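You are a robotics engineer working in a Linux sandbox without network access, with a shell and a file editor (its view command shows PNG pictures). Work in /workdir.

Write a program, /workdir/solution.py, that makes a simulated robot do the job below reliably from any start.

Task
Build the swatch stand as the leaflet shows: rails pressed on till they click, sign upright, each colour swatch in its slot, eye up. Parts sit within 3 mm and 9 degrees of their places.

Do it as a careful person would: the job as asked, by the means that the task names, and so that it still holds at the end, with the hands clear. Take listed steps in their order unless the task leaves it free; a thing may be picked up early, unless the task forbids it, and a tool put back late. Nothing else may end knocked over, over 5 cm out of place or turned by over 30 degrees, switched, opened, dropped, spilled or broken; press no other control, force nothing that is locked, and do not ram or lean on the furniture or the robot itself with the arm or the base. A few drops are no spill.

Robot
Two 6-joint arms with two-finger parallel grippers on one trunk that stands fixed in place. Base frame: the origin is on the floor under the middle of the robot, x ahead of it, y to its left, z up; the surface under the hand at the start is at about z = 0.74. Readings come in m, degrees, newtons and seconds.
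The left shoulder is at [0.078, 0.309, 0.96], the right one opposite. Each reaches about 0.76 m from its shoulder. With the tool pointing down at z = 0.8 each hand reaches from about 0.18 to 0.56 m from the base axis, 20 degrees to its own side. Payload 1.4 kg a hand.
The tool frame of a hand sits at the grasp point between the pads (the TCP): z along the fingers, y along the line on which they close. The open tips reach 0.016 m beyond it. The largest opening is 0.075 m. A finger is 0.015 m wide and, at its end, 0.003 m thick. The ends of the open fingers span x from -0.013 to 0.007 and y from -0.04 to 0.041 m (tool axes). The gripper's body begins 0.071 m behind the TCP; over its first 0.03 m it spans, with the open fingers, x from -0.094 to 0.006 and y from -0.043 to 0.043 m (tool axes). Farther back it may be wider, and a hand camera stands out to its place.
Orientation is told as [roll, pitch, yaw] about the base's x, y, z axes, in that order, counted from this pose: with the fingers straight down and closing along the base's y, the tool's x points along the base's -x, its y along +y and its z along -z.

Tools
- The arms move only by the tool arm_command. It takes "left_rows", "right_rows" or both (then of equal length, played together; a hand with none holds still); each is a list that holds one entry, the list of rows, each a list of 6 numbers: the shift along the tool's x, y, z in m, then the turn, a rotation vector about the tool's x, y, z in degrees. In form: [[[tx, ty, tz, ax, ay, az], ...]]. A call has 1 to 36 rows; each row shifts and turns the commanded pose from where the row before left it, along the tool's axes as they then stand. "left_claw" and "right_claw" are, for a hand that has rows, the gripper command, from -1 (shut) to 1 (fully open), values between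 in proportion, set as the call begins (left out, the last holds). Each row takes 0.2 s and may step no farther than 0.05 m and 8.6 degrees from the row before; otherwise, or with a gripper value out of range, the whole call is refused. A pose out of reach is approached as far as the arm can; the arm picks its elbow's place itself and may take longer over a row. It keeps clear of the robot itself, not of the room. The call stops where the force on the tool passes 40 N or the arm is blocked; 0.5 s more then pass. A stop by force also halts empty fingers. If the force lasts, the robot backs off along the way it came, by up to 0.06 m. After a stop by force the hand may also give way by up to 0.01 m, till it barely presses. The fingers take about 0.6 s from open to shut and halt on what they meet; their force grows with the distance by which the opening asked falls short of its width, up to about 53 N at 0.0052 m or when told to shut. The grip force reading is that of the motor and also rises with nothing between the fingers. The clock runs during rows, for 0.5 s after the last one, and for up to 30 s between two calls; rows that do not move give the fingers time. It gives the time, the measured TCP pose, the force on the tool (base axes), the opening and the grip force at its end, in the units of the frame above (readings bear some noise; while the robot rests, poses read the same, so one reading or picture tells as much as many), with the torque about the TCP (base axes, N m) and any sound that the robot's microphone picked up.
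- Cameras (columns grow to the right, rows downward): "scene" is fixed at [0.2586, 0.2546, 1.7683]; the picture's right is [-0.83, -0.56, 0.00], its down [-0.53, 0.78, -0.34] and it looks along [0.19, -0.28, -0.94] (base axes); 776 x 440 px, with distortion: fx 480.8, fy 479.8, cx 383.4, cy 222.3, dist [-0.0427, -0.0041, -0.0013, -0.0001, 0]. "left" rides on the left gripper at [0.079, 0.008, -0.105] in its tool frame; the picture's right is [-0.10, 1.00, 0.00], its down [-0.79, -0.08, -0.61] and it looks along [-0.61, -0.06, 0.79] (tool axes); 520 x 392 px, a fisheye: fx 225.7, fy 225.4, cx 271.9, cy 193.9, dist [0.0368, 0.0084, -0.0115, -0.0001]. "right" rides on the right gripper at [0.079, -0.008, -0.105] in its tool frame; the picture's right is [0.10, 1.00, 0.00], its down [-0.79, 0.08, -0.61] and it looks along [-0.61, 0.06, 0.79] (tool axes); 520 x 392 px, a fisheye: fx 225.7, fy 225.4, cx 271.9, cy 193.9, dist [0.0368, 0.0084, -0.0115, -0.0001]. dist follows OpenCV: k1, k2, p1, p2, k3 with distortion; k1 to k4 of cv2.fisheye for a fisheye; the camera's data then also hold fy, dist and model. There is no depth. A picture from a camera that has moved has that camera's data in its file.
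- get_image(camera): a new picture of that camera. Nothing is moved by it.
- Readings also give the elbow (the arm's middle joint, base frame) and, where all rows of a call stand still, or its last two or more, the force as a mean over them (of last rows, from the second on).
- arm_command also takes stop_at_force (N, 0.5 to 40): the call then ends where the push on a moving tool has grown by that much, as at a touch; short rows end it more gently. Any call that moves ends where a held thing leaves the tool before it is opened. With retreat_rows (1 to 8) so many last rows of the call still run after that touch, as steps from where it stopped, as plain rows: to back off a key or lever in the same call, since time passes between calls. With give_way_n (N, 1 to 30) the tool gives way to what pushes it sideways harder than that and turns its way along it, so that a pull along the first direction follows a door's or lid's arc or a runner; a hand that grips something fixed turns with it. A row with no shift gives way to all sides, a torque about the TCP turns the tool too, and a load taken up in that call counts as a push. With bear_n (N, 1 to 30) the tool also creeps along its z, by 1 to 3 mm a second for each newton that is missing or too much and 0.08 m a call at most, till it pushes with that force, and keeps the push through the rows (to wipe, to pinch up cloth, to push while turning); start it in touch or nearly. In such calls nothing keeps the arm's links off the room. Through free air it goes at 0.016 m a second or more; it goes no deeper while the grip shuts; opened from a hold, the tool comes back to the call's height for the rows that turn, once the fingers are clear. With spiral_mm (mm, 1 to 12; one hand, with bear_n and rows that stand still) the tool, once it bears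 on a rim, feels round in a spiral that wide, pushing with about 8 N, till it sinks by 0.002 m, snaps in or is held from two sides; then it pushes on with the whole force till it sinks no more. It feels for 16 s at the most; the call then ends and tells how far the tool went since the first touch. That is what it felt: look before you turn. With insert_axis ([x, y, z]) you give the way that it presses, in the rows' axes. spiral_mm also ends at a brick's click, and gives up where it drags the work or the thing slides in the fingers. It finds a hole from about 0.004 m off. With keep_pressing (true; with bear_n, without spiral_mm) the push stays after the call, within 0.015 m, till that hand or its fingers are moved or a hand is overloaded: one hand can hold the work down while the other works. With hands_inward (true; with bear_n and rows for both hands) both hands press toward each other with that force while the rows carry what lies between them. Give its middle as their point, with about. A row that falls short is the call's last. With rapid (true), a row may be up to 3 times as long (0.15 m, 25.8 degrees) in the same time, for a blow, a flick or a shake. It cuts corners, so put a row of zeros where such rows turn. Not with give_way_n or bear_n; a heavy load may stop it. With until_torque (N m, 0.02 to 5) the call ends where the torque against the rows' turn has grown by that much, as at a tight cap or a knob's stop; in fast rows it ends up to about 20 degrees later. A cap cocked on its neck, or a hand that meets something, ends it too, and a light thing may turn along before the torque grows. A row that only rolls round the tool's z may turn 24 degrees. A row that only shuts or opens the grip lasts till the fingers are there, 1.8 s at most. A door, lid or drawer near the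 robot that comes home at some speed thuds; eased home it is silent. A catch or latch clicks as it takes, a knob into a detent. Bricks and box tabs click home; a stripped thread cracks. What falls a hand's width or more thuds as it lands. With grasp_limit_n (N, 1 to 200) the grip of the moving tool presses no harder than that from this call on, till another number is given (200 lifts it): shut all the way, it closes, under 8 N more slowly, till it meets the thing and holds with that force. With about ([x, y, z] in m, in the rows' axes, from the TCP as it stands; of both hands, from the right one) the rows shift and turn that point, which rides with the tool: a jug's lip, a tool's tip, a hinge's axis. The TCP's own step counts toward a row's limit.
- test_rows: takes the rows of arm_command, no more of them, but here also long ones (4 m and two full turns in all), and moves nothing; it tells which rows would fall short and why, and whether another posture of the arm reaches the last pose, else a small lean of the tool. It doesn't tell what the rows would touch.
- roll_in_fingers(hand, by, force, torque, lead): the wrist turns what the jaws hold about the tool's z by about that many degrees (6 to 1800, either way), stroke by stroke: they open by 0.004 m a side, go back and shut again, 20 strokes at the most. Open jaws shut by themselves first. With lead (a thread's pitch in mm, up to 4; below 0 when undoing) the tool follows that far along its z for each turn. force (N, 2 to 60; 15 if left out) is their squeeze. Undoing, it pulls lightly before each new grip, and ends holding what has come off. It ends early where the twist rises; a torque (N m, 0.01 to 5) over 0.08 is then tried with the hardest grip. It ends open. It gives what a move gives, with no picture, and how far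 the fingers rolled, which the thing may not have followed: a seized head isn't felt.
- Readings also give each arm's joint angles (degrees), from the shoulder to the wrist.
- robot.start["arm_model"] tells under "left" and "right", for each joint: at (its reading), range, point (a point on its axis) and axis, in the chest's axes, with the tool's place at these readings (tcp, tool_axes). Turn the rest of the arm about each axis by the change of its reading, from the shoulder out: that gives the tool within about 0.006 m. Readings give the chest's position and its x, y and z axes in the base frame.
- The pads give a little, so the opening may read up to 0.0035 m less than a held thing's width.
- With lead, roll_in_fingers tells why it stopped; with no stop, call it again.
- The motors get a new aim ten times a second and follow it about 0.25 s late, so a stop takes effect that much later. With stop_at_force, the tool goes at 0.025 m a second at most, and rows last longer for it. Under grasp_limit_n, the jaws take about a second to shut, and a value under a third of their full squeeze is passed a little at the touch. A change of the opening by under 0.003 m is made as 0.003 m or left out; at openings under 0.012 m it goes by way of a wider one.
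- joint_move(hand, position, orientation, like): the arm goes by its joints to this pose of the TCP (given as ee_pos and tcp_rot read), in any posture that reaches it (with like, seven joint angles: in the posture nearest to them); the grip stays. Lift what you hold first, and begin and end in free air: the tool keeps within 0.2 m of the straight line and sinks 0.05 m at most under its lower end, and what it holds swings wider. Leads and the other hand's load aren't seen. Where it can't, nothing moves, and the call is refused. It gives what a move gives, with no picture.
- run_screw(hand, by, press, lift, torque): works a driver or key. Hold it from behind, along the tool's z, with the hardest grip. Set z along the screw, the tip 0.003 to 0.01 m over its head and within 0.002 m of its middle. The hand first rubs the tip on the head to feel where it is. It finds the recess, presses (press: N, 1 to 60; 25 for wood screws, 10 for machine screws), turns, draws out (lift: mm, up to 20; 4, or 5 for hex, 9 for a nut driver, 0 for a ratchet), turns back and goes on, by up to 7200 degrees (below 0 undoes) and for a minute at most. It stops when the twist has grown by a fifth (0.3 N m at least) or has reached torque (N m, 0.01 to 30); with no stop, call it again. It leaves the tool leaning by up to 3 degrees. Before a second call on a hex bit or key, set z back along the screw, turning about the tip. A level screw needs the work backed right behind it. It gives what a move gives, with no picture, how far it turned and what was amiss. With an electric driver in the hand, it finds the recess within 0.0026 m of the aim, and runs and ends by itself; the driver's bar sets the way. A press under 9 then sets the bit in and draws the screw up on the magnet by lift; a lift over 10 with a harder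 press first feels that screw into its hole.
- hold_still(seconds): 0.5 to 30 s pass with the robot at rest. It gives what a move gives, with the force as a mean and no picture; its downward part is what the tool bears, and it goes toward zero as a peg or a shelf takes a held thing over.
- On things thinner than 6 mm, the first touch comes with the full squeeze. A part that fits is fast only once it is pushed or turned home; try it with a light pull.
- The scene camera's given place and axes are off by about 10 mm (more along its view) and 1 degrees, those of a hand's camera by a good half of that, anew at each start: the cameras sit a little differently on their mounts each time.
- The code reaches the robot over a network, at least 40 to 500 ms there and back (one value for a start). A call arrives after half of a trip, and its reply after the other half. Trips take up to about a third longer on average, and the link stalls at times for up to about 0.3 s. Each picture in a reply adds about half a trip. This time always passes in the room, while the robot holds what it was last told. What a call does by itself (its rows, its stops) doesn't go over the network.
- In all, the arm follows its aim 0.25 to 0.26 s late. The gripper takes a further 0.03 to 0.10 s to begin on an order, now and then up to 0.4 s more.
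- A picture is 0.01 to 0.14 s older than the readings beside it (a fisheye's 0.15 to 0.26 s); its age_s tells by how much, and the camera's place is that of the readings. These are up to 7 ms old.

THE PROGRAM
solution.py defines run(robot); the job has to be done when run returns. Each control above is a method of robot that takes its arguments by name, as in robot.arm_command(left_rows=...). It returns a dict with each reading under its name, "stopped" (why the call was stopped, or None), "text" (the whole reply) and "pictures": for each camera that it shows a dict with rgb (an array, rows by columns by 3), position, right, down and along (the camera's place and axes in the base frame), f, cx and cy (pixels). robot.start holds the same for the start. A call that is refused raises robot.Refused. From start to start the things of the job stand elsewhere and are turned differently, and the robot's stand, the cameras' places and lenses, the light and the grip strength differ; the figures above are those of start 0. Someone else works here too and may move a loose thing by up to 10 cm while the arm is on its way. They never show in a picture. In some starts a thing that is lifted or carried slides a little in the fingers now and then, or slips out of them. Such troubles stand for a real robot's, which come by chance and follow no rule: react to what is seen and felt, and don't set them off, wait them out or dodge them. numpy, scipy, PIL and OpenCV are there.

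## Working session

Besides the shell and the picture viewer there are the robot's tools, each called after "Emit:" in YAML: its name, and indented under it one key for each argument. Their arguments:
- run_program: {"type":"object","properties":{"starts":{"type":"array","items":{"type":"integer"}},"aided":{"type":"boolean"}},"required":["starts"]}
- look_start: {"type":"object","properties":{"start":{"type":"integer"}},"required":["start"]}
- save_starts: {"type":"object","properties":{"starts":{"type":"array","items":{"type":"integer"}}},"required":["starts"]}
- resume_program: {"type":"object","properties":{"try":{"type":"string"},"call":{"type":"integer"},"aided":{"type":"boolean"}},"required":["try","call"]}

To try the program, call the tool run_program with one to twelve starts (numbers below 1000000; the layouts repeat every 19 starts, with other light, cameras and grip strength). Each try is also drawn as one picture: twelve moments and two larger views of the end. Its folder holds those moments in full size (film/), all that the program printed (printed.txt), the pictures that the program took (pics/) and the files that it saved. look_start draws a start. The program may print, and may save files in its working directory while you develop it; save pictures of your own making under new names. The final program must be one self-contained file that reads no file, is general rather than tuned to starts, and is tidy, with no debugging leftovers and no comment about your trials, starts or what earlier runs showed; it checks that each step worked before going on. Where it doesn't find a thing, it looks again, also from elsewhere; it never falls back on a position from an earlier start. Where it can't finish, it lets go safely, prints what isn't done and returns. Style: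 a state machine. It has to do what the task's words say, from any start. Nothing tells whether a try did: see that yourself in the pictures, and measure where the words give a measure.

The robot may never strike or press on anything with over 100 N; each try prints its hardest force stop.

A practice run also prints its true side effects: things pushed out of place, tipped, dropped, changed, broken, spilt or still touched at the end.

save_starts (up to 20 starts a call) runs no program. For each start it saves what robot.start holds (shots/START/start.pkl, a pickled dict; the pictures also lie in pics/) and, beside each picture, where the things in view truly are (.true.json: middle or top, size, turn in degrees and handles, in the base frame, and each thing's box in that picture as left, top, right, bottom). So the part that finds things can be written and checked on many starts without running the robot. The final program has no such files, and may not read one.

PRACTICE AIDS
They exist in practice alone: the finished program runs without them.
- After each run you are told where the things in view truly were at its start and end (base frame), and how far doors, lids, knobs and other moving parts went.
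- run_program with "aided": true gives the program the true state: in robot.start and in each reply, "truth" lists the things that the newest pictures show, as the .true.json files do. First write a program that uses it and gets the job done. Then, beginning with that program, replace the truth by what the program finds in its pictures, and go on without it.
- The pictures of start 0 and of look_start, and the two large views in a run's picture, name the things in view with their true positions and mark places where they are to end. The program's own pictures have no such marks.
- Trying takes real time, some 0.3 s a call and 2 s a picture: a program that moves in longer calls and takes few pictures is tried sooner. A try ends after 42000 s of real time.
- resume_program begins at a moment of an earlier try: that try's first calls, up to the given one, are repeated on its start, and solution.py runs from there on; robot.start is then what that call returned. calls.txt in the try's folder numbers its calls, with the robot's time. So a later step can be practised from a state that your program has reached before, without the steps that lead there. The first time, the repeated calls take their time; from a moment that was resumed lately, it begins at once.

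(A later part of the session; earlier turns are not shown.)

View /workdir/v/a.png

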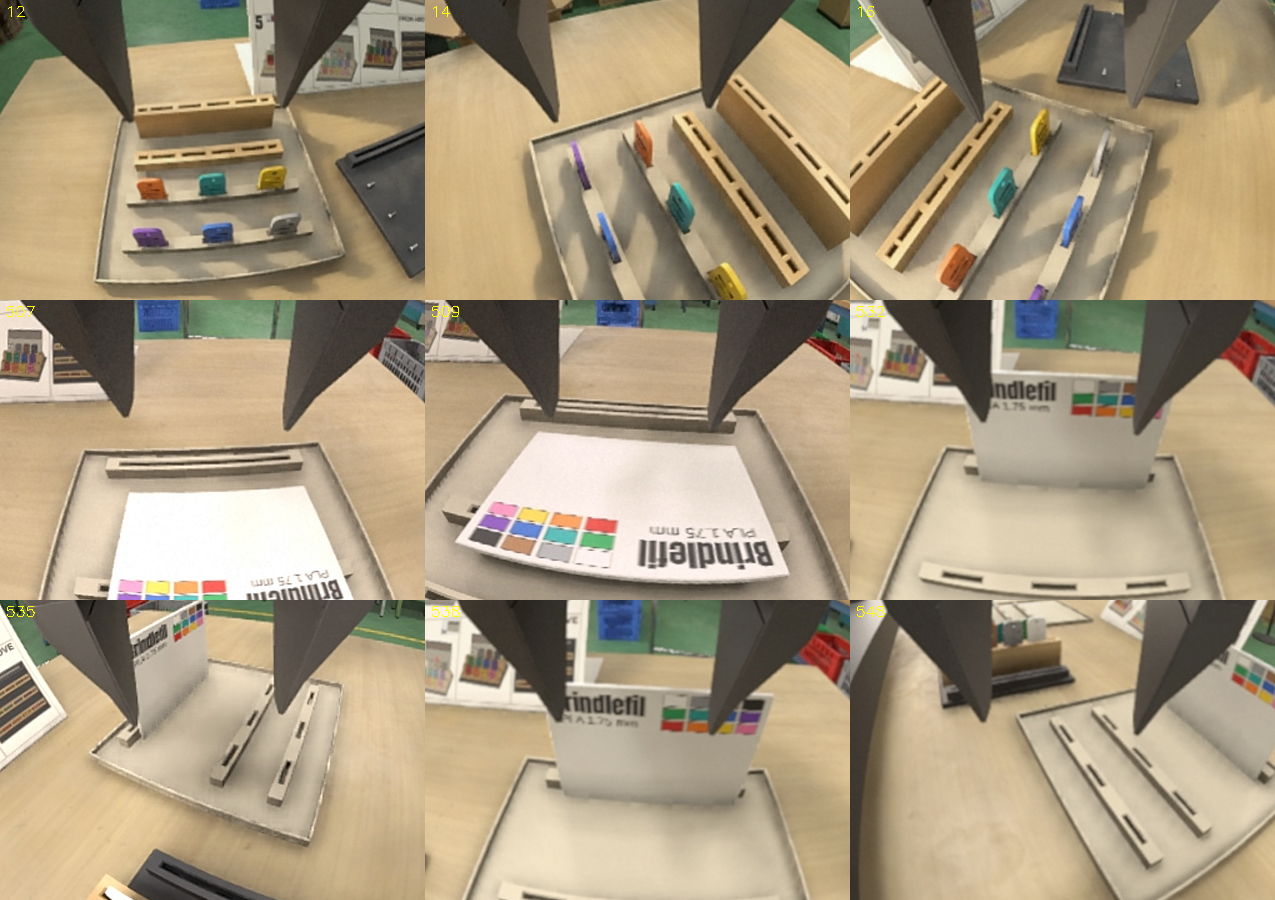

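```bash
cd /workdir; ls; ls dev v | head -120; wc -l src/*.py solution.py; cmp solution.py v/solution_046.py; ls runs | tail -15
```

```text
dev
k0.py
mont.py
pics
runs
shots
solution.py
src
start0
v
dev:
__pycache__
ar0.py
b1.py
b2.py
b3.py
bm0.py
bm1.py
bm2.py
bm3.py
cal0.py
cal15.pkl
ck0.py
ck1.py
ck2.py
cl0.py
cn0.py
cn1.py
cn2.py
cn3.py
cn4.py
cn5.py
devw.py
drop.py
ed.py
ends.py
fake.py
fing.pkl
g1.py
g2.py
g3.py
g4.py
g5.py
g6.py
g7.py
g8.py
g9.py
h0.py
ip0.py
k1.py
k2.py
kin.py
kt.py
kt0.py
lc0.py
lc1.py
lc2.py
lc3.py
lc4.py
lc5.py
lc6.py
lk0.py
lk1.py
lm.py
marks.pk
meas.py
mk.py
nv0.py
o1.py
o2.py
o3.py
os0.py
os1.py
pg0.py
pg1.py
pg2.py
pr.py
ps.py
pv.py
pv.tmp
q1.py
q2.py
q3.py
q4.py
q5.py
rc0.py
rec.py
ri0.py
rp.py
s1.py
s2.py
s3.py
say.txt
sl0.py
sl1.py
sm.py
stub.sh
su0.py
su1.py
sw0.py
t1.py
t2.py
t3.py
t4.py
t5.py
t6.py
t7.py
t8.py
t9.py
tr0.py
ts0.py
ts1.py
ts2.py
vis0.py
vis1.py
w1.py
w2.py
z.py

v:
a.png
b.png
bm.pk
bmA.pk
bmB.pk
ckA.pk
ckA.pk.res
ckB.pk
ckB.pk.res
cnA.pk
  1011 src/a_base.py
   317 src/b_rig.py
   832 src/c_job.py
  2123 solution.py
  4283 total
047_start286
047_start287
047_start288
047_start289
047_start290
047_start291
047_start292
047_start293
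fake_start0
fake_start1
fake_start11
fake_start13
fake_start3
fake_start4
fake_start7
```

```bash
cd /workdir; head -c 29000 src/c_job.py
```

```text
from b_rig import *

# ---------------------------------------------------------------- the job

LEAN = 20
WORK_PLACE, WORK_YAW = np.array([345, -5, TABLE_Z]), 180
FALLEN = spread((5, 5, 5), (4, 3, 3))
IN_SLOT = spread((0.5, 0.3, 0.2), (2.5, 0.5, 1))
IN_TRAY = IN_SLOT[[1, 0, 2, 4, 3, 5]]
IN_JAWS = spread((1.0, 0.15, 1.0), (0.5, 1.0, 0.5))
SLID = spread((0.5, 0.05, 0.5), (0.1, 0.5, 0.1))
CLICKED = spread(0.3, (0.5, 0.1, 0.1))
LET_GO = spread((0.6, 0.4, 3), (3, 1, 1))
ASKEW = spread((4, 0.4, 4), (3, 12, 1))
HAND_OVER_X, HAND_OVER_Z = 420, 900
FEELING_SPOTS = ((0, 0), (0, 2), (0, -2), (2.5, -1), (2.5, 1.5), (-2.5, 1), (-2.5, -1.5), (0, -4), (0, 4))
COLOUR_NAMES = [name for row in ROWS.values() for name in row]
SIGN_TILT, SIGN_TIPPING = 4, 1.8
PATIENCE = 8


def resting_poses(part, centre, yaws):
    """A part standing and lying on either side, for each yaw."""
    rests = [np.eye(4)] + [pose((0, side * part.height / 2, part.width / 2), rx(90 * side)) for side in (-1, 1)]
    return [[pose(centre, rz(yaw)) @ rest for yaw in yaws] for rest in rests]


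def rolled(part, T):
    """The poses that a part takes as it rolls about its length."""
    level = Rotation.align_vectors([T[:3, 0], UP], [(1, 0, 0), UP], [np.inf, 1])[0].as_matrix()
    middle = part.height / 2 * UP
    return [pose(apply(T, middle), level @ rx(angle)) @ pose(-middle) for angle in range(0, 360, 30)]


def standing(part):
    return part.T[2, 2] > 0.7


def rest_frame(part, up=UP):
    """A frame (in the part's axes) under the middle of the face that is down, and the part's width and height there."""
    size, local = (part.high[0] - part.low[0])[:3], up @ part.T[:3, :3]
    k = np.argmax(np.abs(local) * (part.kind == "swatch", 1, 1))
    z = np.sign(local[k]) * np.eye(3)[k]
    x = np.eye(3)[2 if part.kind == "swatch" and k < 2 else 0]
    y = np.cross(z, x)
    return pose(part.height / 2 * UP - size[k] / 2 * z, np.array([x, y, z]).T), size @ np.abs(y), size[k]


def side_room(points, bodies):
    """Least level distance from the points to anything that rises above them."""
    least = 25.0
    for body in bodies:
        out = body.outside(points)
        gaps = np.linalg.norm(np.maximum(out[..., :2], 0), axis=2) + np.minimum(out[..., :2].max(2), 0)
        least = min(least, np.where(out[..., 2] < 0, gaps, least).min())
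    return least


class Grasp:
    """A tool pose T in a part's axes, with the way back from it and the width that the jaws will meet."""

    def __init__(self, arm, part, T, back, width, poor):
        self.arm, self.part, self.T, self.back, self.width, self.poor = arm, part, T, back, width, poor
        self.opening = self.cost = None

    def before(self, step):
        return self.part.T @ shifted(self.T, self.back * step)


class Job(Rig):
    """The state machine: each state is a method that returns the next one, or raises Trouble."""

    def __init__(self, robot):
        super().__init__(robot)
        self.plinth, self.sign = make_plinth(self.belief), make_sign(self.belief)
        self.trays = {arm: make_tray(self.belief) for arm in self.arms}
        self.rails = {name: make_rail(self.belief, name) for name in ("low", "middle", "high")}
        self.swatches = [make_swatch(self.belief) for _ in COLOUR_NAMES]
        self.views, self.todo, self.done, self.lost, self.left_out = {}, [], [], [], []
        self.arm = self.grasp = None
        self.troubles, self.nudges, self.slides, self.placing, self.homes = 0, 0, Counter(), False, {}

    # ------------------------------------------------------------ finding things

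    def park(self, arm):
        place = tool_pose((330, 340 * arm.side, 930 + 60 * (arm.held is self.sign)), 0, 10)
        if distance(arm.T, place)[0] > 25:
            self.travel(arm, place)

    def view_from(self, arm, T):
        """Takes a free hand to a viewpoint if that is within reach and clear. Returns whether it did."""
        if arm.held or arm.room(T) < 2 or clearance(apply(T, gripper_points(75)), self.obstacles(arm)) < 12:
            return False
        self.park(self.other(arm))
        self.travel(arm, T, 75)
        return True

    def middle(self):
        return np.mean([tray.T[1, 3] for tray in self.trays.values()])

    def calibrate(self):
        """Finds how each camera sits on its hand from pictures of the fingers."""
        for arm in self.arms:
            self.move(arm, tool_pose((310, 330 * arm.side, 900), 0, 0), opening=75)
            for opening in (75, 30):
                self.grip(arm, opening)
                view = self.look(arm)
                fit(view, [arm], lambda: Marks.on_fingers(view), 0.4)
        return self.find_trays

    def find_trays(self):
        for arm, tray in self.trays.items():
            if tray not in self.scene:
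                self.find_tray(arm, tray)
        leaflet = make_leaflet(self.belief)
        leaflet.mean = pose(np.mean([tray.T[:3, 3] for tray in self.trays.values()], 0))
        self.unseen.append(leaflet)
        return self.find_parts

    def find_tray(self, arm, tray):
        """Finds a tray and the colours of its swatches, and keeps three pictures of it."""
        for x, y, yaw in ((430, 300, 0), (400, 240, 15), (400, 370, -15), (470, 300, 0)):
            self.move(arm, tool_pose((x, y * arm.side, 970), yaw * arm.side, 15), opening=75)
            view = self.look(arm)
            poses = [pose((545, 305 * arm.side, TABLE_Z), rz(turn)) for turn in range(-15, 16, 3)]
            if hunt([view], tray, [], poses, grid(140, 180, 5, 5), 0.85, bonus=swatch_contrast):
                break
        else:
            raise Trouble(f"the {arm.name} tray is not to be seen")
        swatches = [swatch for swatch in self.swatches if not swatch.parent][:len(TRAY_PLACES)]
        for swatch, place in zip(swatches, TRAY_PLACES):
            swatch.put(tray, pose((*place, TRAY_FLOOR), rz(-90)), IN_TRAY)
            tray.hole(*place, STRIP_TOP, 2.6, 15.8, chamfer=0)
        self.scene += [tray, *swatches]
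        self.views[tray] = [view]
        self.name_swatches()
        self.see(view, tray, *swatches)
        self.store(view, tray)
        for side in (1, -1):
            self.move(arm, self.within_reach(arm, tool_pose(apply(tray.T, (-45, 10 * side, 150)), 70 * side, 10)))
            view = self.look(arm)
            if self.see(view, tray, *swatches):
                self.views[tray].append(self.store(view, tray))
        self.name_swatches()
        self.move(arm, tool_pose((330, 340 * arm.side, 930), 0, 10))

    def name_swatches(self):
        found = [swatch for swatch in self.swatches if swatch.parent]
        colours = [swatch_colour(self.views[swatch.parent], swatch) for swatch in found]
        for swatch, name in zip(found, name_colours(colours, COLOUR_NAMES)):
            swatch.name, swatch.colour[:] = name + " swatch", COLOURS[name]
        self.note([s.name[:5] for s in found], np.array(colours[-6:]).round().tolist())

    def find_parts(self):
        """Finds the sign and the rails in the pictures of the trays."""
        def stand_sign(tray):
            self.sign.put(tray, pose((SIGN_STRIP_X, 0, TRAY_FLOOR), rz(-90)), IN_TRAY)
            return sum(Marks.on_bodies(view, [self.sign], self.scene + [self.sign]).score() for view in self.views[tray])

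        self.note("sign", [stand_sign(t) for t in self.trays.values()])
        tray = max(self.trays.values(), key=stand_sign)
        stand_sign(tray)
        tray.box((SIGN_STRIP_X - 7, -95, TRAY_FLOOR), (SIGN_STRIP_X + 7, 95, STRIP_TOP), "tray")
        self.scene.append(self.sign)
        start, sightings = self.belief.save(), []
        for rail, (tray, views) in product(self.rails.values(), self.views.items()):
            for poses in resting_poses(rail, apply(tray.T, (55, 0, TRAY_FLOOR)), yaw_of(tray.T) + np.arange(-114, -65, 6)):
                if hunt(views, rail, self.scene, poses, grid(65, 36, 4, 6, tray.T[:3, :3]), 0.33, tries=3, bonus=apart_from(self.scene, rail)):
                    evidence = sum(Marks.on_bodies(view, [rail], self.scene + [rail]).evidence() for view in views)
                    sightings.append((evidence, rail, views, rail.T))
                self.belief.restore(start)
        self.note([(round(e), r.name[0], T[:3, 3].round().tolist()) for e, r, _, T in sightings])
        for _, rail, views, T in sorted(sightings, key=lambda sighting: -sighting[0]):
            if rail not in self.scene and choose(views, rail, self.scene, [T], ON_LEVEL, 0.25, apart_from(self.scene, rail)):
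                self.scene.append(rail)
        self.lost = [rail for rail in self.rails.values() if rail not in self.scene]
        for rail in self.lost:
            rail.mean = pose((500, self.middle(), TABLE_Z))
        self.views = {}
        return self.read_leaflet

    def read_leaflet(self):
        """Gives each part its seat and puts the parts in the leaflet's order."""
        for row, rail in self.rails.items():
            rail.holder, rail.seat = self.plinth, pose((0, RAIL_Y[row], RAIL_Z))
        named = {swatch.name: swatch for swatch in self.swatches}
        self.todo = list(self.rails.values())
        for row, names in ROWS.items():
            for name, x in zip(names, SLOT_X):
                swatch = named[name + " swatch"]
                swatch.holder, swatch.seat = self.rails[row], pose((x, 0, RAIL_HEIGHT[row] - SLOT_DEPTH))
                self.todo.append(swatch)
        self.sign.holder, self.sign.seat = self.plinth, pose((0, RIDGE_Y, RIDGE_TOP - RIDGE_DEPTH))
        self.todo.append(self.sign)
        return self.find_plinth

    def find_plinth(self):
        self.plinth.mean = pose((470, self.middle(), TABLE_Z))
        for arm in self.arms:
            self.move(arm, tool_pose((460, self.middle() + 70 * arm.side, 950), -25 * arm.side, 25))
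            view = self.look(arm)
            self.see(view, *family(self.trays[arm], self.scene))
            poses = [self.plinth.T @ pose(rotation=rz(yaw)) for yaw in range(0, 360, 6)]
            if self.plinth in self.scene:
                self.keep_track(view, [self.plinth])
            elif hunt([view], self.plinth, self.scene, poses, grid(170, 130, 8, 8), 0.55, blur=3):
                self.scene.append(self.plinth)
            self.park(arm)
        if self.plinth not in self.scene:
            self.lost.insert(0, self.plinth)
        return self.search

    def look_around(self, place, thing):
        """Pictures of a place from up to three sides, each tied to the things that are known there."""
        views, known = [], [body for body in self.scene if body not in family(thing, self.scene)]
        for arm in sorted(self.arms, key=lambda arm: np.linalg.norm(arm.base - place)):
            bearing = np.degrees(np.arctan2(*(place - arm.base)[1::-1])) + 7 * self.troubles - 15
            for turn in (0, 60, -60):
                if len(views) < 3 and self.view_from(arm, self.within_reach(arm, looking_at(place, bearing + turn, 20, 290))):
                    view = self.look(arm)
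                    for holder in (body for body in (*self.trays.values(), self.plinth) if body in known):
                        self.see(view, *family(holder, known))
                    views.append(self.store(view))
        return views

    def search(self):
        """Finds whatever is lost: first around where it was, then all over the table."""
        while self.lost:
            thing = self.lost[0]
            last = np.r_[thing.T[:2, 3], TABLE_Z]
            others = [np.array([x, self.middle() + y, TABLE_Z]) for x in (330, 540) for y in (-300, 0, 300)]
            for place in [last] + sorted(others, key=lambda place: np.linalg.norm(place - last)):
                if self.locate(thing, place, self.look_around(place, thing)):
                    break
            else:
                if thing.kind in ("swatch", "sign"):
                    return self.give_up
                raise Trouble(f"the {thing.name} is not to be seen")
            self.scene += [thing] * (thing not in self.scene)
            self.lost.remove(thing)
        return self.draw_plinth

    def locate(self, thing, place, views):
        """Looks for a thing in pictures of a place. Returns whether it was found."""
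        if not views:
            return False
        if thing.kind in ("plinth", "tray"):
            turns = range(0, 360, 6) if thing is self.plinth else range(-24, 25, 4)
            poses = [pose(place, rz(yaw_of(thing.T) + turn)) for turn in turns]
            score = hunt(views, thing, self.scene, poses, grid(140, 140, 7, 7), 0.5, blur=3)
        else:
            silhouette = Silhouette(views, thing, [body for body in self.scene if body is not thing])
            shifts = np.vstack([grid(144, 144, 8, 8) + height * UP for height in (3, 17, 35)])
            poses = resting_poses(thing, place, range(0, 360 if thing is self.sign else 180, 9))
            guesses = silhouette.guesses(sum(poses, []), shifts)
            self.info = [(T, silhouette.cover(apply(T, silhouette.points), 1) / 2) for T in guesses]
            if thing.kind == "rail":
                guesses = [T for guess in guesses for T in rolled(thing, guess)]
            score = choose(views, thing, self.scene, [thing.T, thing.holder.T @ thing.seat, *guesses], FALLEN, 0.55, silhouette.bonus)
        self.note("located", thing.name, score, thing.T[:3, 3], yaw_of(thing.T), thing.T[:3, 2])
        return score > 0

    def observe(self, arm, part):
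        """Takes a picture, fits the things near the hand and then the part. Returns how well that fits."""
        view = self.look(arm)
        needed = self.plinth if part.parent in self.arms and part is self.arm.held and self.placing else part.parent
        for holder in (*self.trays.values(), self.plinth):
            bodies = [body for body in family(holder, self.scene) if body is not part]
            if needed in bodies:
                self.keep_track(view, bodies)
            elif holder is not part and np.linalg.norm((holder.T - arm.T)[:2, 3]) < 200:
                self.see(view, *bodies, need=0.55)
        if part.parent in self.arms:
            edge_on = part.parent is arm and part.kind != "rail"
            return self.follow(view, [part], [k * SLID for k in ((0,) if edge_on else (1, 5, 14))], TIPS)
        if part.parent:
            return self.follow(view, [part], (0, ASKEW) if part.parent is part.holder else (0,))
        self.keep_track(view, family(part, self.scene))

    # ------------------------------------------------------------ setting the plinth

    def work_room(self, T):
        """The least margin with which both hands reach the seats of a plinth that stands at T."""
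        places = [(x, RAIL_Y[row], RAIL_Z + RAIL_HEIGHT[row] + 90) for row in ("low", "high") for x in SLOT_X[::3]]
        places += [(8, RAIL_Y[row], RAIL_Z + 4) for row in self.rails if self.rails[row] in self.todo]
        return min(arm.room(T @ tips_at(place, 180, LEAN)) for place in places for arm in self.arms)

    def work_pose(self):
        """Where the plinth is best worked on: between the trays, its front to the left."""
        rim = np.array([(x, y, 6) for x in np.linspace(-210, 105, 22) for y in np.linspace(-92, 92, 13)])
        things = [body for body in self.scene if not body.parent and body is not self.plinth]
        poses = [pose(WORK_PLACE + step, rz(WORK_YAW)) for step in sorted(grid(20, 100, 10, 10), key=np.linalg.norm)]
        return max(poses, key=lambda T: min(self.work_room(T), 20) + 5 * min(side_room(apply(T, rim), things), 10))

    def plinth_way(self, goal):
        start = self.plinth.T
        if abs(wrap(WORK_YAW - yaw_of(start))) < 15 and start[0, 3] < goal[0, 3] + 30:
            return between(start, goal, 10, 3)
        open_place = pose((WORK_PLACE[0] + 20, self.middle(), TABLE_Z), start[:3, :3])
        turned = pose(open_place[:3, 3], goal[:3, :3])
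        return between(start, open_place, 10, 5) + between(open_place, turned, 10, 5) + between(turned, goal, 10, 5)

    def plan_slide(self, body, way):
        """A hold on one of its bars that takes a body far along its way, and how far. A tilted hold, or one on
        a bar's very end or on a tenon, is weak: it only serves to draw the body nearer."""
        plans, free = [], [arm for arm in self.arms if not arm.held]
        spots = [(bar @ pose((x, 0, 0)), width, abs(x) / 20 + 20 * (length / 2 - abs(x) < 10)) for bar, length, width in body.bars
                 for x in (0, -35, 35, -70, 70, -80, 80, -88, 88) if abs(x) < length / 2]
        for arm, (spot, width, cost), yaw, lean, tilt in product(free, spots, (0, 180), (LEAN, 5, 35), range(-32, 33, 8)):
            opening = min(width + 22, 4 * width)
            grasp = Grasp(arm, body, spot @ tips_at((0, 0, opening / 200 * abs(tilt)), yaw, lean, tilt), UP, width, bool(tilt) or cost >= 20)
            grasp.opening, room = opening, min(arm.room(grasp.before(0)), arm.room(grasp.before(30)))
            if room > 5:
                steps = next((k for k, T in enumerate(way) if arm.room(T @ grasp.T) < 8 or grasp.poor and T[0, 3] < WORK_PLACE[0] + 90), len(way))
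                worth = min(steps, 25) + 0.3 * steps + 5 * (steps == len(way)) - cost - abs(tilt) - abs(lean - LEAN) / 10 + min(room, 20) / 10
                plans.append((worth, steps, grasp))
        for _, steps, grasp in sorted(plans, key=lambda plan: -plan[0]):
            points = gripper_points(grasp.opening)
            if steps and min(clearance(apply(grasp.before(step), points), self.obstacles(grasp.arm)) for step in (0, 25)) > 0:
                return grasp, steps
        raise Trouble(f"there is no way to slide the {body.name}", body)

    def count_slide(self, body):
        self.slides[body] += 1
        if self.slides[body] > 16:
            raise Trouble(f"sliding does not bring the {body.name} within reach")

    def slide(self, body, way):
        """Slides the plinth or a tray over the table, as far along a way as one hold allows."""
        self.count_slide(body)
        grasp, steps = self.plan_slide(body, way)
        self.note("plan", body.name, grasp.arm.name, steps, len(way), grasp.T[:3, 3], grasp.T[:3, 2], way[-1][:2, 3])
        arm, across = grasp.arm, unit(grasp.T[:3, 1] * (1, 1, 0))
        self.park(self.other(arm))
        self.close_in(grasp, 85)
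        self.shut(grasp)
        held = inv(body.T) @ arm.T
        held = shifted(held, across * (across @ (grasp.T - held)[:3, 3]))
        self.move(arm, *[shifted(T @ held, UP) for T in way[:steps]], pace=15, free=False)
        at = arm.T @ inv(held)
        self.leave_at(grasp, pose((*at[:2, 3], TABLE_Z), rz(yaw_of(at))))

    def leave_at(self, grasp, T):
        """Lets go of something that has been slid to T. Jaws that have lost it stay shut, lest they wedge in a gap."""
        arm, body = grasp.arm, grasp.part
        body.put(None, T, ON_LEVEL)
        if arm.opening < grasp.width / 2:
            raise Trouble(f"the {body.name} slipped out of the fingers", body)
        self.grip(arm, grasp.opening)
        self.move(arm, self.within_reach(arm, shifted(arm.T, 60 * UP)))
        self.observe(arm, body)

    def draw_plinth(self):
        """Slides and turns the plinth until both hands can work on it."""
        goal, turn = self.work_pose(), abs(wrap(WORK_YAW - yaw_of(self.plinth.T)))
        self.note("room", self.work_room(goal), self.work_room(self.plinth.T), turn)
        if turn < 8 and self.work_room(self.plinth.T) > min(self.work_room(goal) - 8, 15) - 2 * self.slides[self.plinth]:
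            return self.next_part
        self.slide(self.plinth, self.plinth_way(goal))
        for arm in self.arms:
            self.park(arm)
        return self.draw_plinth

    def draw_tray(self):
        """Slides a tray nearer, until the next part can be drawn straight up out of its slot."""
        part = self.todo[0]
        tray, start = part.parent, part.parent.mean
        rim = np.array([(x, y, 6) for x in np.linspace(-127, 127, 13) for y in (-135, 135)])
        for length, bearing in product(range(10, 200, 10), (0, -15, 15, -30, 30)):
            step = -rz(bearing)[:, 0]
            tray.mean = shifted(start, length * step)
            if side_room(apply(tray.T, rim), [self.plinth]) > 0 and self.plan_grasp(part, 1.5 + length / 50):
                break
        else:
            tray.mean = start
            raise Trouble("there is no way to take the " + part.name, part)
        tray.mean = start
        self.homes.setdefault(tray, start)
        self.slide(tray, between(start, shifted(start, (length + 10) * step), 10, 3))
        return self.pick

    def return_trays(self):
        """Slides the trays that were drawn nearer back to where they stood."""
        for tray, home in self.homes.items():
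            if distance(tray.T, home)[0] > 20:
                self.slide(tray, between(tray.T, home, 10, 3))
                return self.return_trays
        return self.inspect

    # ------------------------------------------------------------ taking parts

    def next_part(self):
        if not self.todo:
            return self.return_trays
        part, self.placing = self.todo[0], False
        if part.parent not in self.arms:
            if part.kind != "rail" and self.at_seat(part):
                return self.check
            return self.pick if standing(part) else self.read_part
        self.arm = part.parent
        if part.mean[2, 2] < -0.7:
            return self.carry
        return self.hand_over if self.rights(self.arm, part, inv(part.mean)) else self.set_down

    def read_part(self):
        """Looks at a part that lies to see which way its slots or its eye point."""
        part = self.todo[0]
        middle = apply(part.T, part.height / 2 * UP)
        for turn, reach, side, arm in product((0, 25, -25, 50, -50), (190, 230), (90, -90), self.arms):
            if self.view_from(arm, looking_at(middle, yaw_of(part.T) + side + turn, 25, reach)):
                self.observe(arm, part)
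                self.other_way_up(self.look(arm), part, 0.1)
                break
        return self.pick

    def grasps(self, part):
        """Ways to take a part from above, cheapest first: cost, place, bite, yaw, lean and tilt."""
        deepest = min(max(rest_frame(part)[2] - 3, 4), dict(rail=22, swatch=14, sign=16)[part.kind])
        if part.kind == "rail":
            spots = (0, 30, 60, 88) if standing(part) else (55, 70, 85)
            places = {side * x: (x - spots[0]) / 10 for x in spots for side in (-1, 1)}
        else:
            places = {0: 0} if standing(part) else {-12: 0, -18: 1, -5: 2}
        tilts = (-3, 0, 3) if part.parent else range(-34, 35, 2)
        return sorted((places[x] + abs(tilt) / 2 + abs(lean - LEAN) / 8 + 12 * (deepest / bite - 1), x, bite, yaw, lean, tilt)
                      for x, bite, yaw, lean, tilt in product(places, np.linspace(deepest, 3, 11), (0, 180), (LEAN, 5, -10), tilts))

    @staticmethod
    def rights(arm, part, T):
        """Whether handing a part over from a grasp leaves it more upright in the other hand."""
        if part.kind == "rail":
            return T[0, 3] * np.sign(T[0, 0]) < -38 and T[2, 1] * arm.side < 0.5
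        return T[2, 0] > 0.7 and T[2, 3] < part.height / 2

    def serves(self, grasp):
        """Whether a grasp suits what comes after it."""
        arm, part, T = grasp.arm, grasp.part, grasp.T
        if not standing(part):
            return self.rights(arm, part, T)
        if part is not self.sign and T[0, 0] < 0:
            T = pose(rotation=rz(180)) @ T
        return T[0, 0] > 0 and arm.room(part.holder.T @ part.seat @ self.upright(T)) > 0

    @staticmethod
    def upright(T):
        """A grasp as it is once the jaws have set the part's faces along their own."""
        return tips_at(apply(T, TIPS), 180, -np.degrees(np.arcsin(T[2, 0])))

    def plan_grasp(self, part, least=np.inf):
        """The cheapest grasp of a part that is within reach, clear of its neighbours and well clear of the loose
        swatches, if there is one. A poor one only serves to slide a rail."""
        rest, width, height = rest_frame(part)
        best, things = None, self.scene + self.unseen
        loose = [swatch for swatch in self.swatches if swatch is not part]
        for (cost, x, bite, yaw, lean, tilt), arm in product(self.grasps(part), self.arms):
            if cost >= least:
                break
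            grasp = Grasp(arm, part, rest @ tips_at((x, 0, height - bite - width / 2 * abs(rx(tilt)[2, 1])), yaw, lean, tilt),
                          rest[:3, :3] @ rz(yaw) @ rx(tilt) @ UP, width, bite < min(7, height - 1) or abs(x) > 30 and standing(part))
            way = [grasp.before(step) for step in (0, 10, 25)]
            if min(arm.room(way[0]), arm.room(way[2])) < 3:
                continue
            if not self.serves(grasp):
                grasp.poor, cost = True, cost + 25
            if cost >= least or grasp.poor and part.kind != "rail":
                continue
            for opening in np.minimum(width + np.array([16, 10, 24]), 75):
                gap = min(clearance(apply(T, gripper_points(opening)), things) for T in way)
                total = cost + 4 * max(0, 2.5 - gap) ** 2 + 0.2 * max(0, 6 - gap) + max(0, 3 - arm.room(way[0]) / 10)
                if gap <= 0 or total >= least:
                    continue
                spare = min(clearance(apply(way[0], gripper_points(size)), loose, 0) for size in (opening, width))
                total += max(0, 5 - spare) ** 2
                if spare > 0 and total < least:
                    best, least, grasp.opening, grasp.cost = grasp, total, opening, total
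                    self.info = (x, bite, yaw, lean, tilt, gap, spare)
        return best

    def close_in(self, grasp, far=60):
        """Brings the open jaws around a part, guided by pictures."""
        arm, part = grasp.arm, grasp.part
        self.travel(arm, self.within_reach(arm, grasp.before(far)), grasp.opening)
        for step, within in ((25, 2.5), (0, 1.5), (None, None)):
            self.observe(arm, part)
            if step == 0:
                self.settle(arm, grasp.before(25), 2.5, 1)
            if step is not None:
                self.move(arm, grasp.before(step), pace=10 + step)
        self.settle(arm, grasp.before(0), 1.5, 2)

    def shut(self, grasp):
        self.grip(grasp.arm, 0)
        if not grasp.width - 3 < grasp.arm.opening < grasp.width + 6:
            self.grip(grasp.arm, grasp.opening)
            raise Trouble(f"the {grasp.part.name} is not between the fingers", grasp.part)

    def take(self, grasp):
        """Shuts the jaws, which sets the part's faces along their own."""
        arm, part = grasp.arm, grasp.part
        self.shut(grasp)
        T = inv(arm.T) @ part.T
        face = T[:3, np.abs(T[1, :3]).argmax()]
        turn = Rotation.align_vectors([(0, 1, 0)], [face * np.sign(face[1])])[0].as_matrix()
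        T = shifted(pose(rotation=turn) @ shifted(T, -TIPS), TIPS)
        T[1, 3] -= apply(T, (0, 0, part.height / 2))[1]
        part.put(arm, T, IN_JAWS)
        arm.held, arm.grip_width = part, grasp.width

    def let_go(self, arm, holder, sigma):
        part, arm.held = arm.held, None
        part.put(holder, inv(holder.T) @ part.T if holder else part.T, sigma)
        self.grip(arm, min(arm.grip_width + 14, 75))

    def pick(self):
        part = self.todo[0]
        in_tray = part.parent in self.trays.values()
        grasp = self.plan_grasp(part, 8 if in_tray else np.inf)
        if not grasp and in_tray:
            return self.draw_tray
        if not grasp:
            raise Trouble("there is no way to take the " + part.name, part)
        self.note("grasp", part.name, grasp.cost, grasp.arm.name, grasp.opening, np.round(self.info, 1))
        arm, self.arm, self.grasp = grasp.arm, grasp.arm, grasp
        self.park(self.other(arm))
        self.close_in(grasp)
        return self.pull_free if grasp.poor and not self.at_seat(part) else self.lift

    def lift(self):
        arm, part = self.arm, self.grasp.part
        self.take(self.grasp)
        if part.kind == "rail" and self.at_seat(part):
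            return self.press
        start = arm.T
        self.move(arm, shifted(start, 18 * UP), pace=6, free=False, rest=0)
        self.move(arm, self.within_reach(arm, shifted(start, 65 * UP)), rest=1)
        return self.set_down if self.grasp.poor else self.next_part

    def pull_free(self):
        """Slides a rail that is hemmed in or far off to where it can be taken better. If no slide helps, it is lifted out."""
        arm, part = self.arm, self.grasp.part
        self.count_slide(part)
        start, (rest, width, _) = part.T, rest_frame(part)
        things = [body for body in self.obstacles(arm) if body is not part]
        foot = apply(start @ rest, [(x, y * width, 5) for x in np.linspace(-99, 99, 23) for y in (-0.5, 0.5)])
        steps = np.array(list(product((0, -20, 20, -5
```

```bash
cd /workdir; tail -c +28900 src/c_job.py
```

```text
np.linspace(-99, 99, 23) for y in (-0.5, 0.5)])
        steps = np.array(list(product((0, -20, 20, -50, 50, -90, 90), (0, -10, 10, -20, 20, -30, 30, -60, 60), (0,)))) @ rz(yaw_of(start)).T
        least, shift, enough = self.grasp.cost - 2, None, min(2, side_room(foot, things) - 0.5)
        for step in sorted(steps[1:], key=np.linalg.norm):
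            if arm.room(shifted(arm.T, step)) > 2 and all(side_room(foot + step * k / 6, things) > enough for k in range(1, 7)):
                part.mean, price = shifted(start, step), np.linalg.norm(step) / 20
                grasp = self.plan_grasp(part, least - price - 0.5)
                if grasp:
                    least, shift = grasp.cost + price, step
        part.mean = start
        self.note("pull", shift, least)
        if shift is None:
            return self.lift
        self.shut(self.grasp)
        self.move(arm, shifted(arm.T, shift), pace=6, free=False)
        self.leave_at(self.grasp, shifted(start, shift))
        return self.pick

    def hand_over(self):
        """Turns a part that lay on its side halfway up and lets the other hand take it from its own side."""
        giver, taker, part = self.arm, self.other(self.arm), self.arm.held
        stage = pose((HAND_OVER_X, 0, HAND_OVER_Z), rx(45 * giver.side))
        rest, width, height = rest_frame(part, -giver.side * giver.T[:3, 1] if part.kind == "rail" else part.T[:3, 2])
        place = min((stage @ pose(rotation=rz(yaw)) @ inv(rest) for yaw in (0, 180)), key=lambda T: (T @ inv(part.mean))[2, 2])
        spot = (-8, 0, max(height - 20, 3)) if part.kind == "rail" else (0, 0, height - 14)
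        grasp = Grasp(taker, part, inv(place) @ stage @ tips_at(spot, 0, LEAN), rest[:3, 2], width, False)
        grasp.opening = width + 20
        self.travel(giver, place @ inv(part.mean))
        self.observe(giver, part)
        if part.kind == "rail":
            self.travel(taker, self.within_reach(taker, grasp.before(70)), grasp.opening)
            if self.other_way_up(self.look(taker), part, 12):
                raise Trouble(f"the {part.name} is the other way up")
        self.close_in(grasp, 70)
        self.take(grasp)
        giver.held = None
        self.grip(giver, min(giver.grip_width + 24, 75))
        self.move(giver, giver.T @ pose((0, 0, -40)), giver.T @ pose((0, 0, -90)), pace=15)
        self.park(giver)
        self.observe(taker, part)
        return self.next_part

    def put_on_table(self, arm):
        """Sets what a hand holds down on a free place."""
        part = arm.held
        rest = rest_frame(part, -arm.T[:3, 2])[0]
        points, things = self.outline(arm, 60), self.obstacles(arm)
        poses = [pose((x, y * arm.side, TABLE_Z), rz(yaw)) @ inv(rest) @ inv(part.mean)
                 for x, y, yaw in product((310, 270), (290, 350, 230, 410), (90, -90, 0, 180))]
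        T = max(poses, key=lambda T: min(arm.room(T), clearance(apply(shifted(T, 25 * UP), points), things),
                                         side_room(apply(T @ part.mean, part.points), things), 15))
        self.park(self.other(arm))
        self.travel(arm, shifted(T, 50 * UP))
        self.move(arm, shifted(T, -2 * UP), pace=6, free=False)
        part.mean = inv(arm.T) @ T @ part.mean
        self.let_go(arm, None, ON_LEVEL)
        self.move(arm, shifted(arm.T, 60 * UP))
        return part

    def set_down(self):
        """Lays down a part that has to be taken another way."""
        self.observe(self.arm, self.put_on_table(self.arm))
        return self.next_part

    # ------------------------------------------------------------ placing parts

    def over_seat(self, part, height):
        """The tool pose that holds a part this far above its seat."""
        return part.holder.T @ shifted(part.seat, height * UP) @ inv(part.mean)

    def offset(self, part):
        """Shift (mm) and turn (degrees) of a part from its seat, in its holder's axes."""
        T = inv(part.holder.T) @ part.T
        step = difference(part.seat, T @ pose(rotation=rz(180 * (T[0, 0] < 0 and part is not self.sign))))
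        return np.r_[step[:3], np.degrees(step[3:])]

    def at_seat(self, part):
        return np.all(np.abs(self.offset(part)) < ((3, 3, 7, 8, 4, 3) if part.kind == "rail" else (2.5, 2.5, 4, 8.5, 5, 5)))

    def carry(self):
        """Brings a part over its seat and sees how it sits in the fingers. A hand sees its own swatch or sign
        edge-on, so for these the other hand watches too."""
        arm, part, self.placing = self.arm, self.arm.held, True
        if part is not self.sign and self.over_seat(part, 0)[0, 0] > 0:
            part.mean = part.mean @ pose(rotation=rz(180))
        eyes = [arm] if part.kind == "rail" else [self.other(arm), arm]
        self.travel(arm, self.within_reach(arm, self.over_seat(part, part.depth + 55)))
        if part.kind != "rail":
            self.watch(eyes[0], apply(part.T, (0, 0, 20)))
        from_high = [self.observe(eye, part) for eye in eyes]
        if part.kind == "rail" and slots_agree(self.look(arm), part, self.scene) is False:
            part.turn_over()
            raise Trouble(f"the {part.name} is the other way up")
        self.move(arm, self.over_seat(part, part.depth + 15))
        from_low = [self.observe(eye, part) for eye in eyes]
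        if not (from_high[0] or from_low[0]) and self.troubles < 3:
            raise Trouble(f"the {part.name} is not to be seen in the fingers")
        return self.lead_in if part is self.sign else self.insert

    def lead_in(self):
        """Dips one corner of the sign into the ridge, slides it to the slot's end and brings the other corner down."""
        arm, sign = self.arm, self.sign
        corner = np.array([sign.high[0, 0], 0, 0])

        def tipped(inset, aside, height, tilt=SIGN_TILT):
            return self.plinth.T @ sign.seat @ pose(corner + (-inset, aside, height), ry(tilt)) @ pose(-corner) @ inv(sign.mean)

        def corner_heights():
            self.observe(self.other(arm), sign)
            self.note("corners", self.offset(sign), apply(inv(self.plinth.T @ sign.seat) @ sign.T, corner))
            return apply(inv(self.plinth.T @ sign.seat) @ sign.T, [corner, -corner])[:, 2]

        for aside in -arm.side * np.array([0.7, 0.7, 2.5, -1.5]):
            self.move(arm, tipped(5, aside, sign.depth + 4), pace=6)
            self.observe(arm, sign)
            corner_heights()
            self.settle(arm, tipped(5, aside, sign.depth + 4), 0.8, 2)
            self.move(arm, tipped(5, aside, sign.depth - 7), pace=2, free=False)
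            if corner_heights()[0] < sign.depth - 3.5:
                break
        else:
            raise Trouble("the sign's corner does not find the slot")
        self.move(arm, tipped(-2, 0, sign.depth - 7), tipped(-2, 0, 3, 0), tipped(0, 0, 0, 0), pace=2, free=False)
        if corner_heights().max() > 5:
            raise Trouble("the sign does not go in")
        return self.release

    def insert(self):
        arm, part = self.arm, self.arm.held
        self.move(arm, self.over_seat(part, part.depth + 4))
        self.observe(arm, part)
        self.note("off", self.offset(part))
        self.settle(arm, self.over_seat(part, part.depth + 4), 1.2, 2)
        if distance(arm.T, self.over_seat(part, part.depth + 4))[0] > 6:
            raise Trouble(f"the {part.name} cannot be brought over its seat")
        self.move(arm, self.over_seat(part, 0), pace=3, free=False)
        self.note("in", self.offset(part))
        return self.feel

    def feel(self):
        """Circles and twists a part that stands on the rim, at one spot after the other, till it sinks in."""
        arm, part = self.arm, self.arm.held
        rim, spots = self.offset(part)[2], list(FEELING_SPOTS)
        while (here := self.offset(part))[2] > part.depth - (3 if part.kind == "rail" else 5.5):
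            if not spots:
                raise Trouble(f"the {part.name} does not go in")
            spot = spots.pop(0)
            middle = np.r_[here[:2] if here[2] < min(rim - 0.8, part.depth - 2) else spot, min(here[2], part.depth)]
            way = [pose(middle + 2 * rz(angle)[:, 1], rz(2 * np.sin(np.radians(1.5 * angle)))) for angle in range(0, 481, 30)]
            self.move(arm, *[part.holder.T @ part.seat @ T @ inv(part.mean) for T in (*way, pose(middle))], load=4.5)
            self.note("felt", spot, self.offset(part))
        if np.abs(here[:2]).max() > 5:
            raise Trouble(f"the {part.name} has come down beside its seat")
        return self.press

    def press(self):
        """Presses a rail till it clicks, and a swatch lightly onto the floor of its slot."""
        arm, part = self.arm, self.arm.held
        if part.kind != "rail":
            self.push(arm, [1, 2, 3, 4])
            return self.release
        for force in (29, 37):
            if not self.clicks:
                self.push(arm, [*np.linspace(5, force, 7), force, force, force / 2, 2])
        if not self.clicks:
            raise Trouble(f"the {part.name} does not click")
        return self.release

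    def release(self):
        arm, part = self.arm, self.arm.held
        self.plinth.loosen(PUSHED)
        self.note("pressed", self.offset(part))
        self.move(arm, shifted(arm.T, -max(self.offset(part)[2], 0) * UP), free=False)
        self.note("let go", self.offset(part))
        self.let_go(arm, part.holder, IN_SLOT)
        part.put(part.holder, part.seat, CLICKED if part.kind == "rail" else LET_GO)
        self.move(arm, shifted(arm.T, 45 * UP), pace=15)
        return self.check

    def viewpoints(self, place):
        """Takes a hand to one view of a place on the stand after the other, and yields that hand."""
        left, right = self.arms
        self.watch(left, place)
        yield left
        for arm, yaw in ((left, -85), (left, -50), (right, 70), (left, -115)):
            if self.view_from(arm, looking_at(place, yaw, 25, 190)):
                yield arm

    def in_place(self, part):
        """Looks at a part until it is plainly seen in its place; if it never is, the pictures vote, the clear ones counting most."""
        votes = 0
        for arm in self.viewpoints(apply(part.holder.T @ part.seat, (part.height - 5) * UP)):
            part.put(part.holder, part.seat, LET_GO)
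            seen = self.observe(arm, part)
            self.note("left", seen, self.offset(part))
            if seen > 0.6 and self.at_seat(part):
                return True
            votes += seen ** 4 * (1 if self.at_seat(part) else -1)
        return votes > 0

    def check(self):
        """A rail has shown by its click that it is home; anything else has to be seen in its place."""
        part = self.todo[0]
        if part.kind == "rail":
            self.plinth.bars.append((shifted(part.seat, max(part.height - 16, 4) * UP), 2 * part.high[0, 0], part.width))
        elif not self.in_place(part):
            raise Trouble(f"the {part.name} is not in its place", part)
        elif part is self.sign and abs(self.offset(part)[3]) > SIGN_TIPPING and self.nudges < 4:
            return self.straighten
        self.done.append(self.todo.pop(0))
        self.troubles = self.clicks = 0
        return self.next_part

    def straighten(self):
        """Narrows the jaws around the top of a sign that leans in its slot, so that it comes to stand on its foot."""
        arm, sign = self.arm, self.sign
        grasp = Grasp(arm, self.plinth, sign.seat @ tips_at((0, 0, sign.height - 12), 180, LEAN), UP, sign.width, False)
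        grasp.opening = sign.width + 28
        self.nudges += 1
        self.park(self.other(arm))
        self.close_in(grasp)
        self.play(arm, [], sign.width + 2, rest=8)
        self.play(arm, [], grasp.opening, rest=5)
        self.move(arm, shifted(arm.T, 45 * UP), pace=15)
        return self.check

    # ------------------------------------------------------------ ending and recovering

    def inspect(self):
        """Looks at every loose part of the finished stand once more."""
        self.park(self.arms[1])
        for part in sorted((part for part in self.done if part.kind != "rail"), key=lambda part: part.seat[0, 3]):
            if not self.in_place(part):
                self.done.remove(part)
                self.todo.append(part)
                raise Trouble(f"the {part.name} has left its place", part)
        return self.finish

    def finish(self):
        for arm in self.arms:
            self.park(arm)

    def give_up(self):
        """Lets go safely, and goes on with the other parts unless they depend on this one."""
        for arm in self.arms:
            if arm.held:
                self.put_on_table(arm)
        if not self.todo or self.todo[0].kind == "rail":
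            return self.finish
        self.left_out.append(self.todo.pop(0))
        self.lost = [thing for thing in self.lost if thing not in self.left_out]
        self.troubles = 0
        return self.search

    def back_off(self):
        """Gets both hands clear; what they hold stays in them. After repeated trouble the arms are trusted less,
        and a rail is set down to be found and taken anew."""
        for arm in sorted(self.arms, key=lambda arm: bool(arm.held)):
            if self.troubles > 1:
                self.belief.fade(arm.block[:12], 0.9, np.r_[OFFSET_SIGMA, SAG_SIGMA])
            if arm.held:
                self.move(arm, self.within_reach(arm, shifted(arm.T, 50 * UP)), pace=15)
            elif clearance(apply(arm.T, gripper_points(round(arm.opening))), self.scene) < 20:
                self.move(arm, self.within_reach(arm, shifted(arm.T, -50 * arm.T[:3, 2])), pace=15)
            self.park(arm)
        if self.troubles > PATIENCE:
            return self.give_up
        for arm in self.arms:
            if arm.held and arm.held.kind == "rail" and self.troubles % 3 == 0:
                self.lost.append(self.put_on_table(arm))
        return self.search if self.todo or self.done else self.find_trays

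    def step(self, state):
        return state()

    def run(self, state=None):
        state = state or self.calibrate
        while state:
            try:
                state = self.step(state)
            except (Trouble, self.robot.Refused) as trouble:
                self.note("TROUBLE", trouble)
                self.troubles += 1
                lost = getattr(trouble, "lost", None)
                if lost and lost.parent not in self.arms and lost not in self.lost:
                    self.lost.append(lost)
                state = self.back_off if self.troubles <= PATIENCE + 3 else None
        if self.left_out or self.todo or not self.done:
            print("Not done:", ", ".join(part.name for part in self.left_out + self.todo) or "everything")
```

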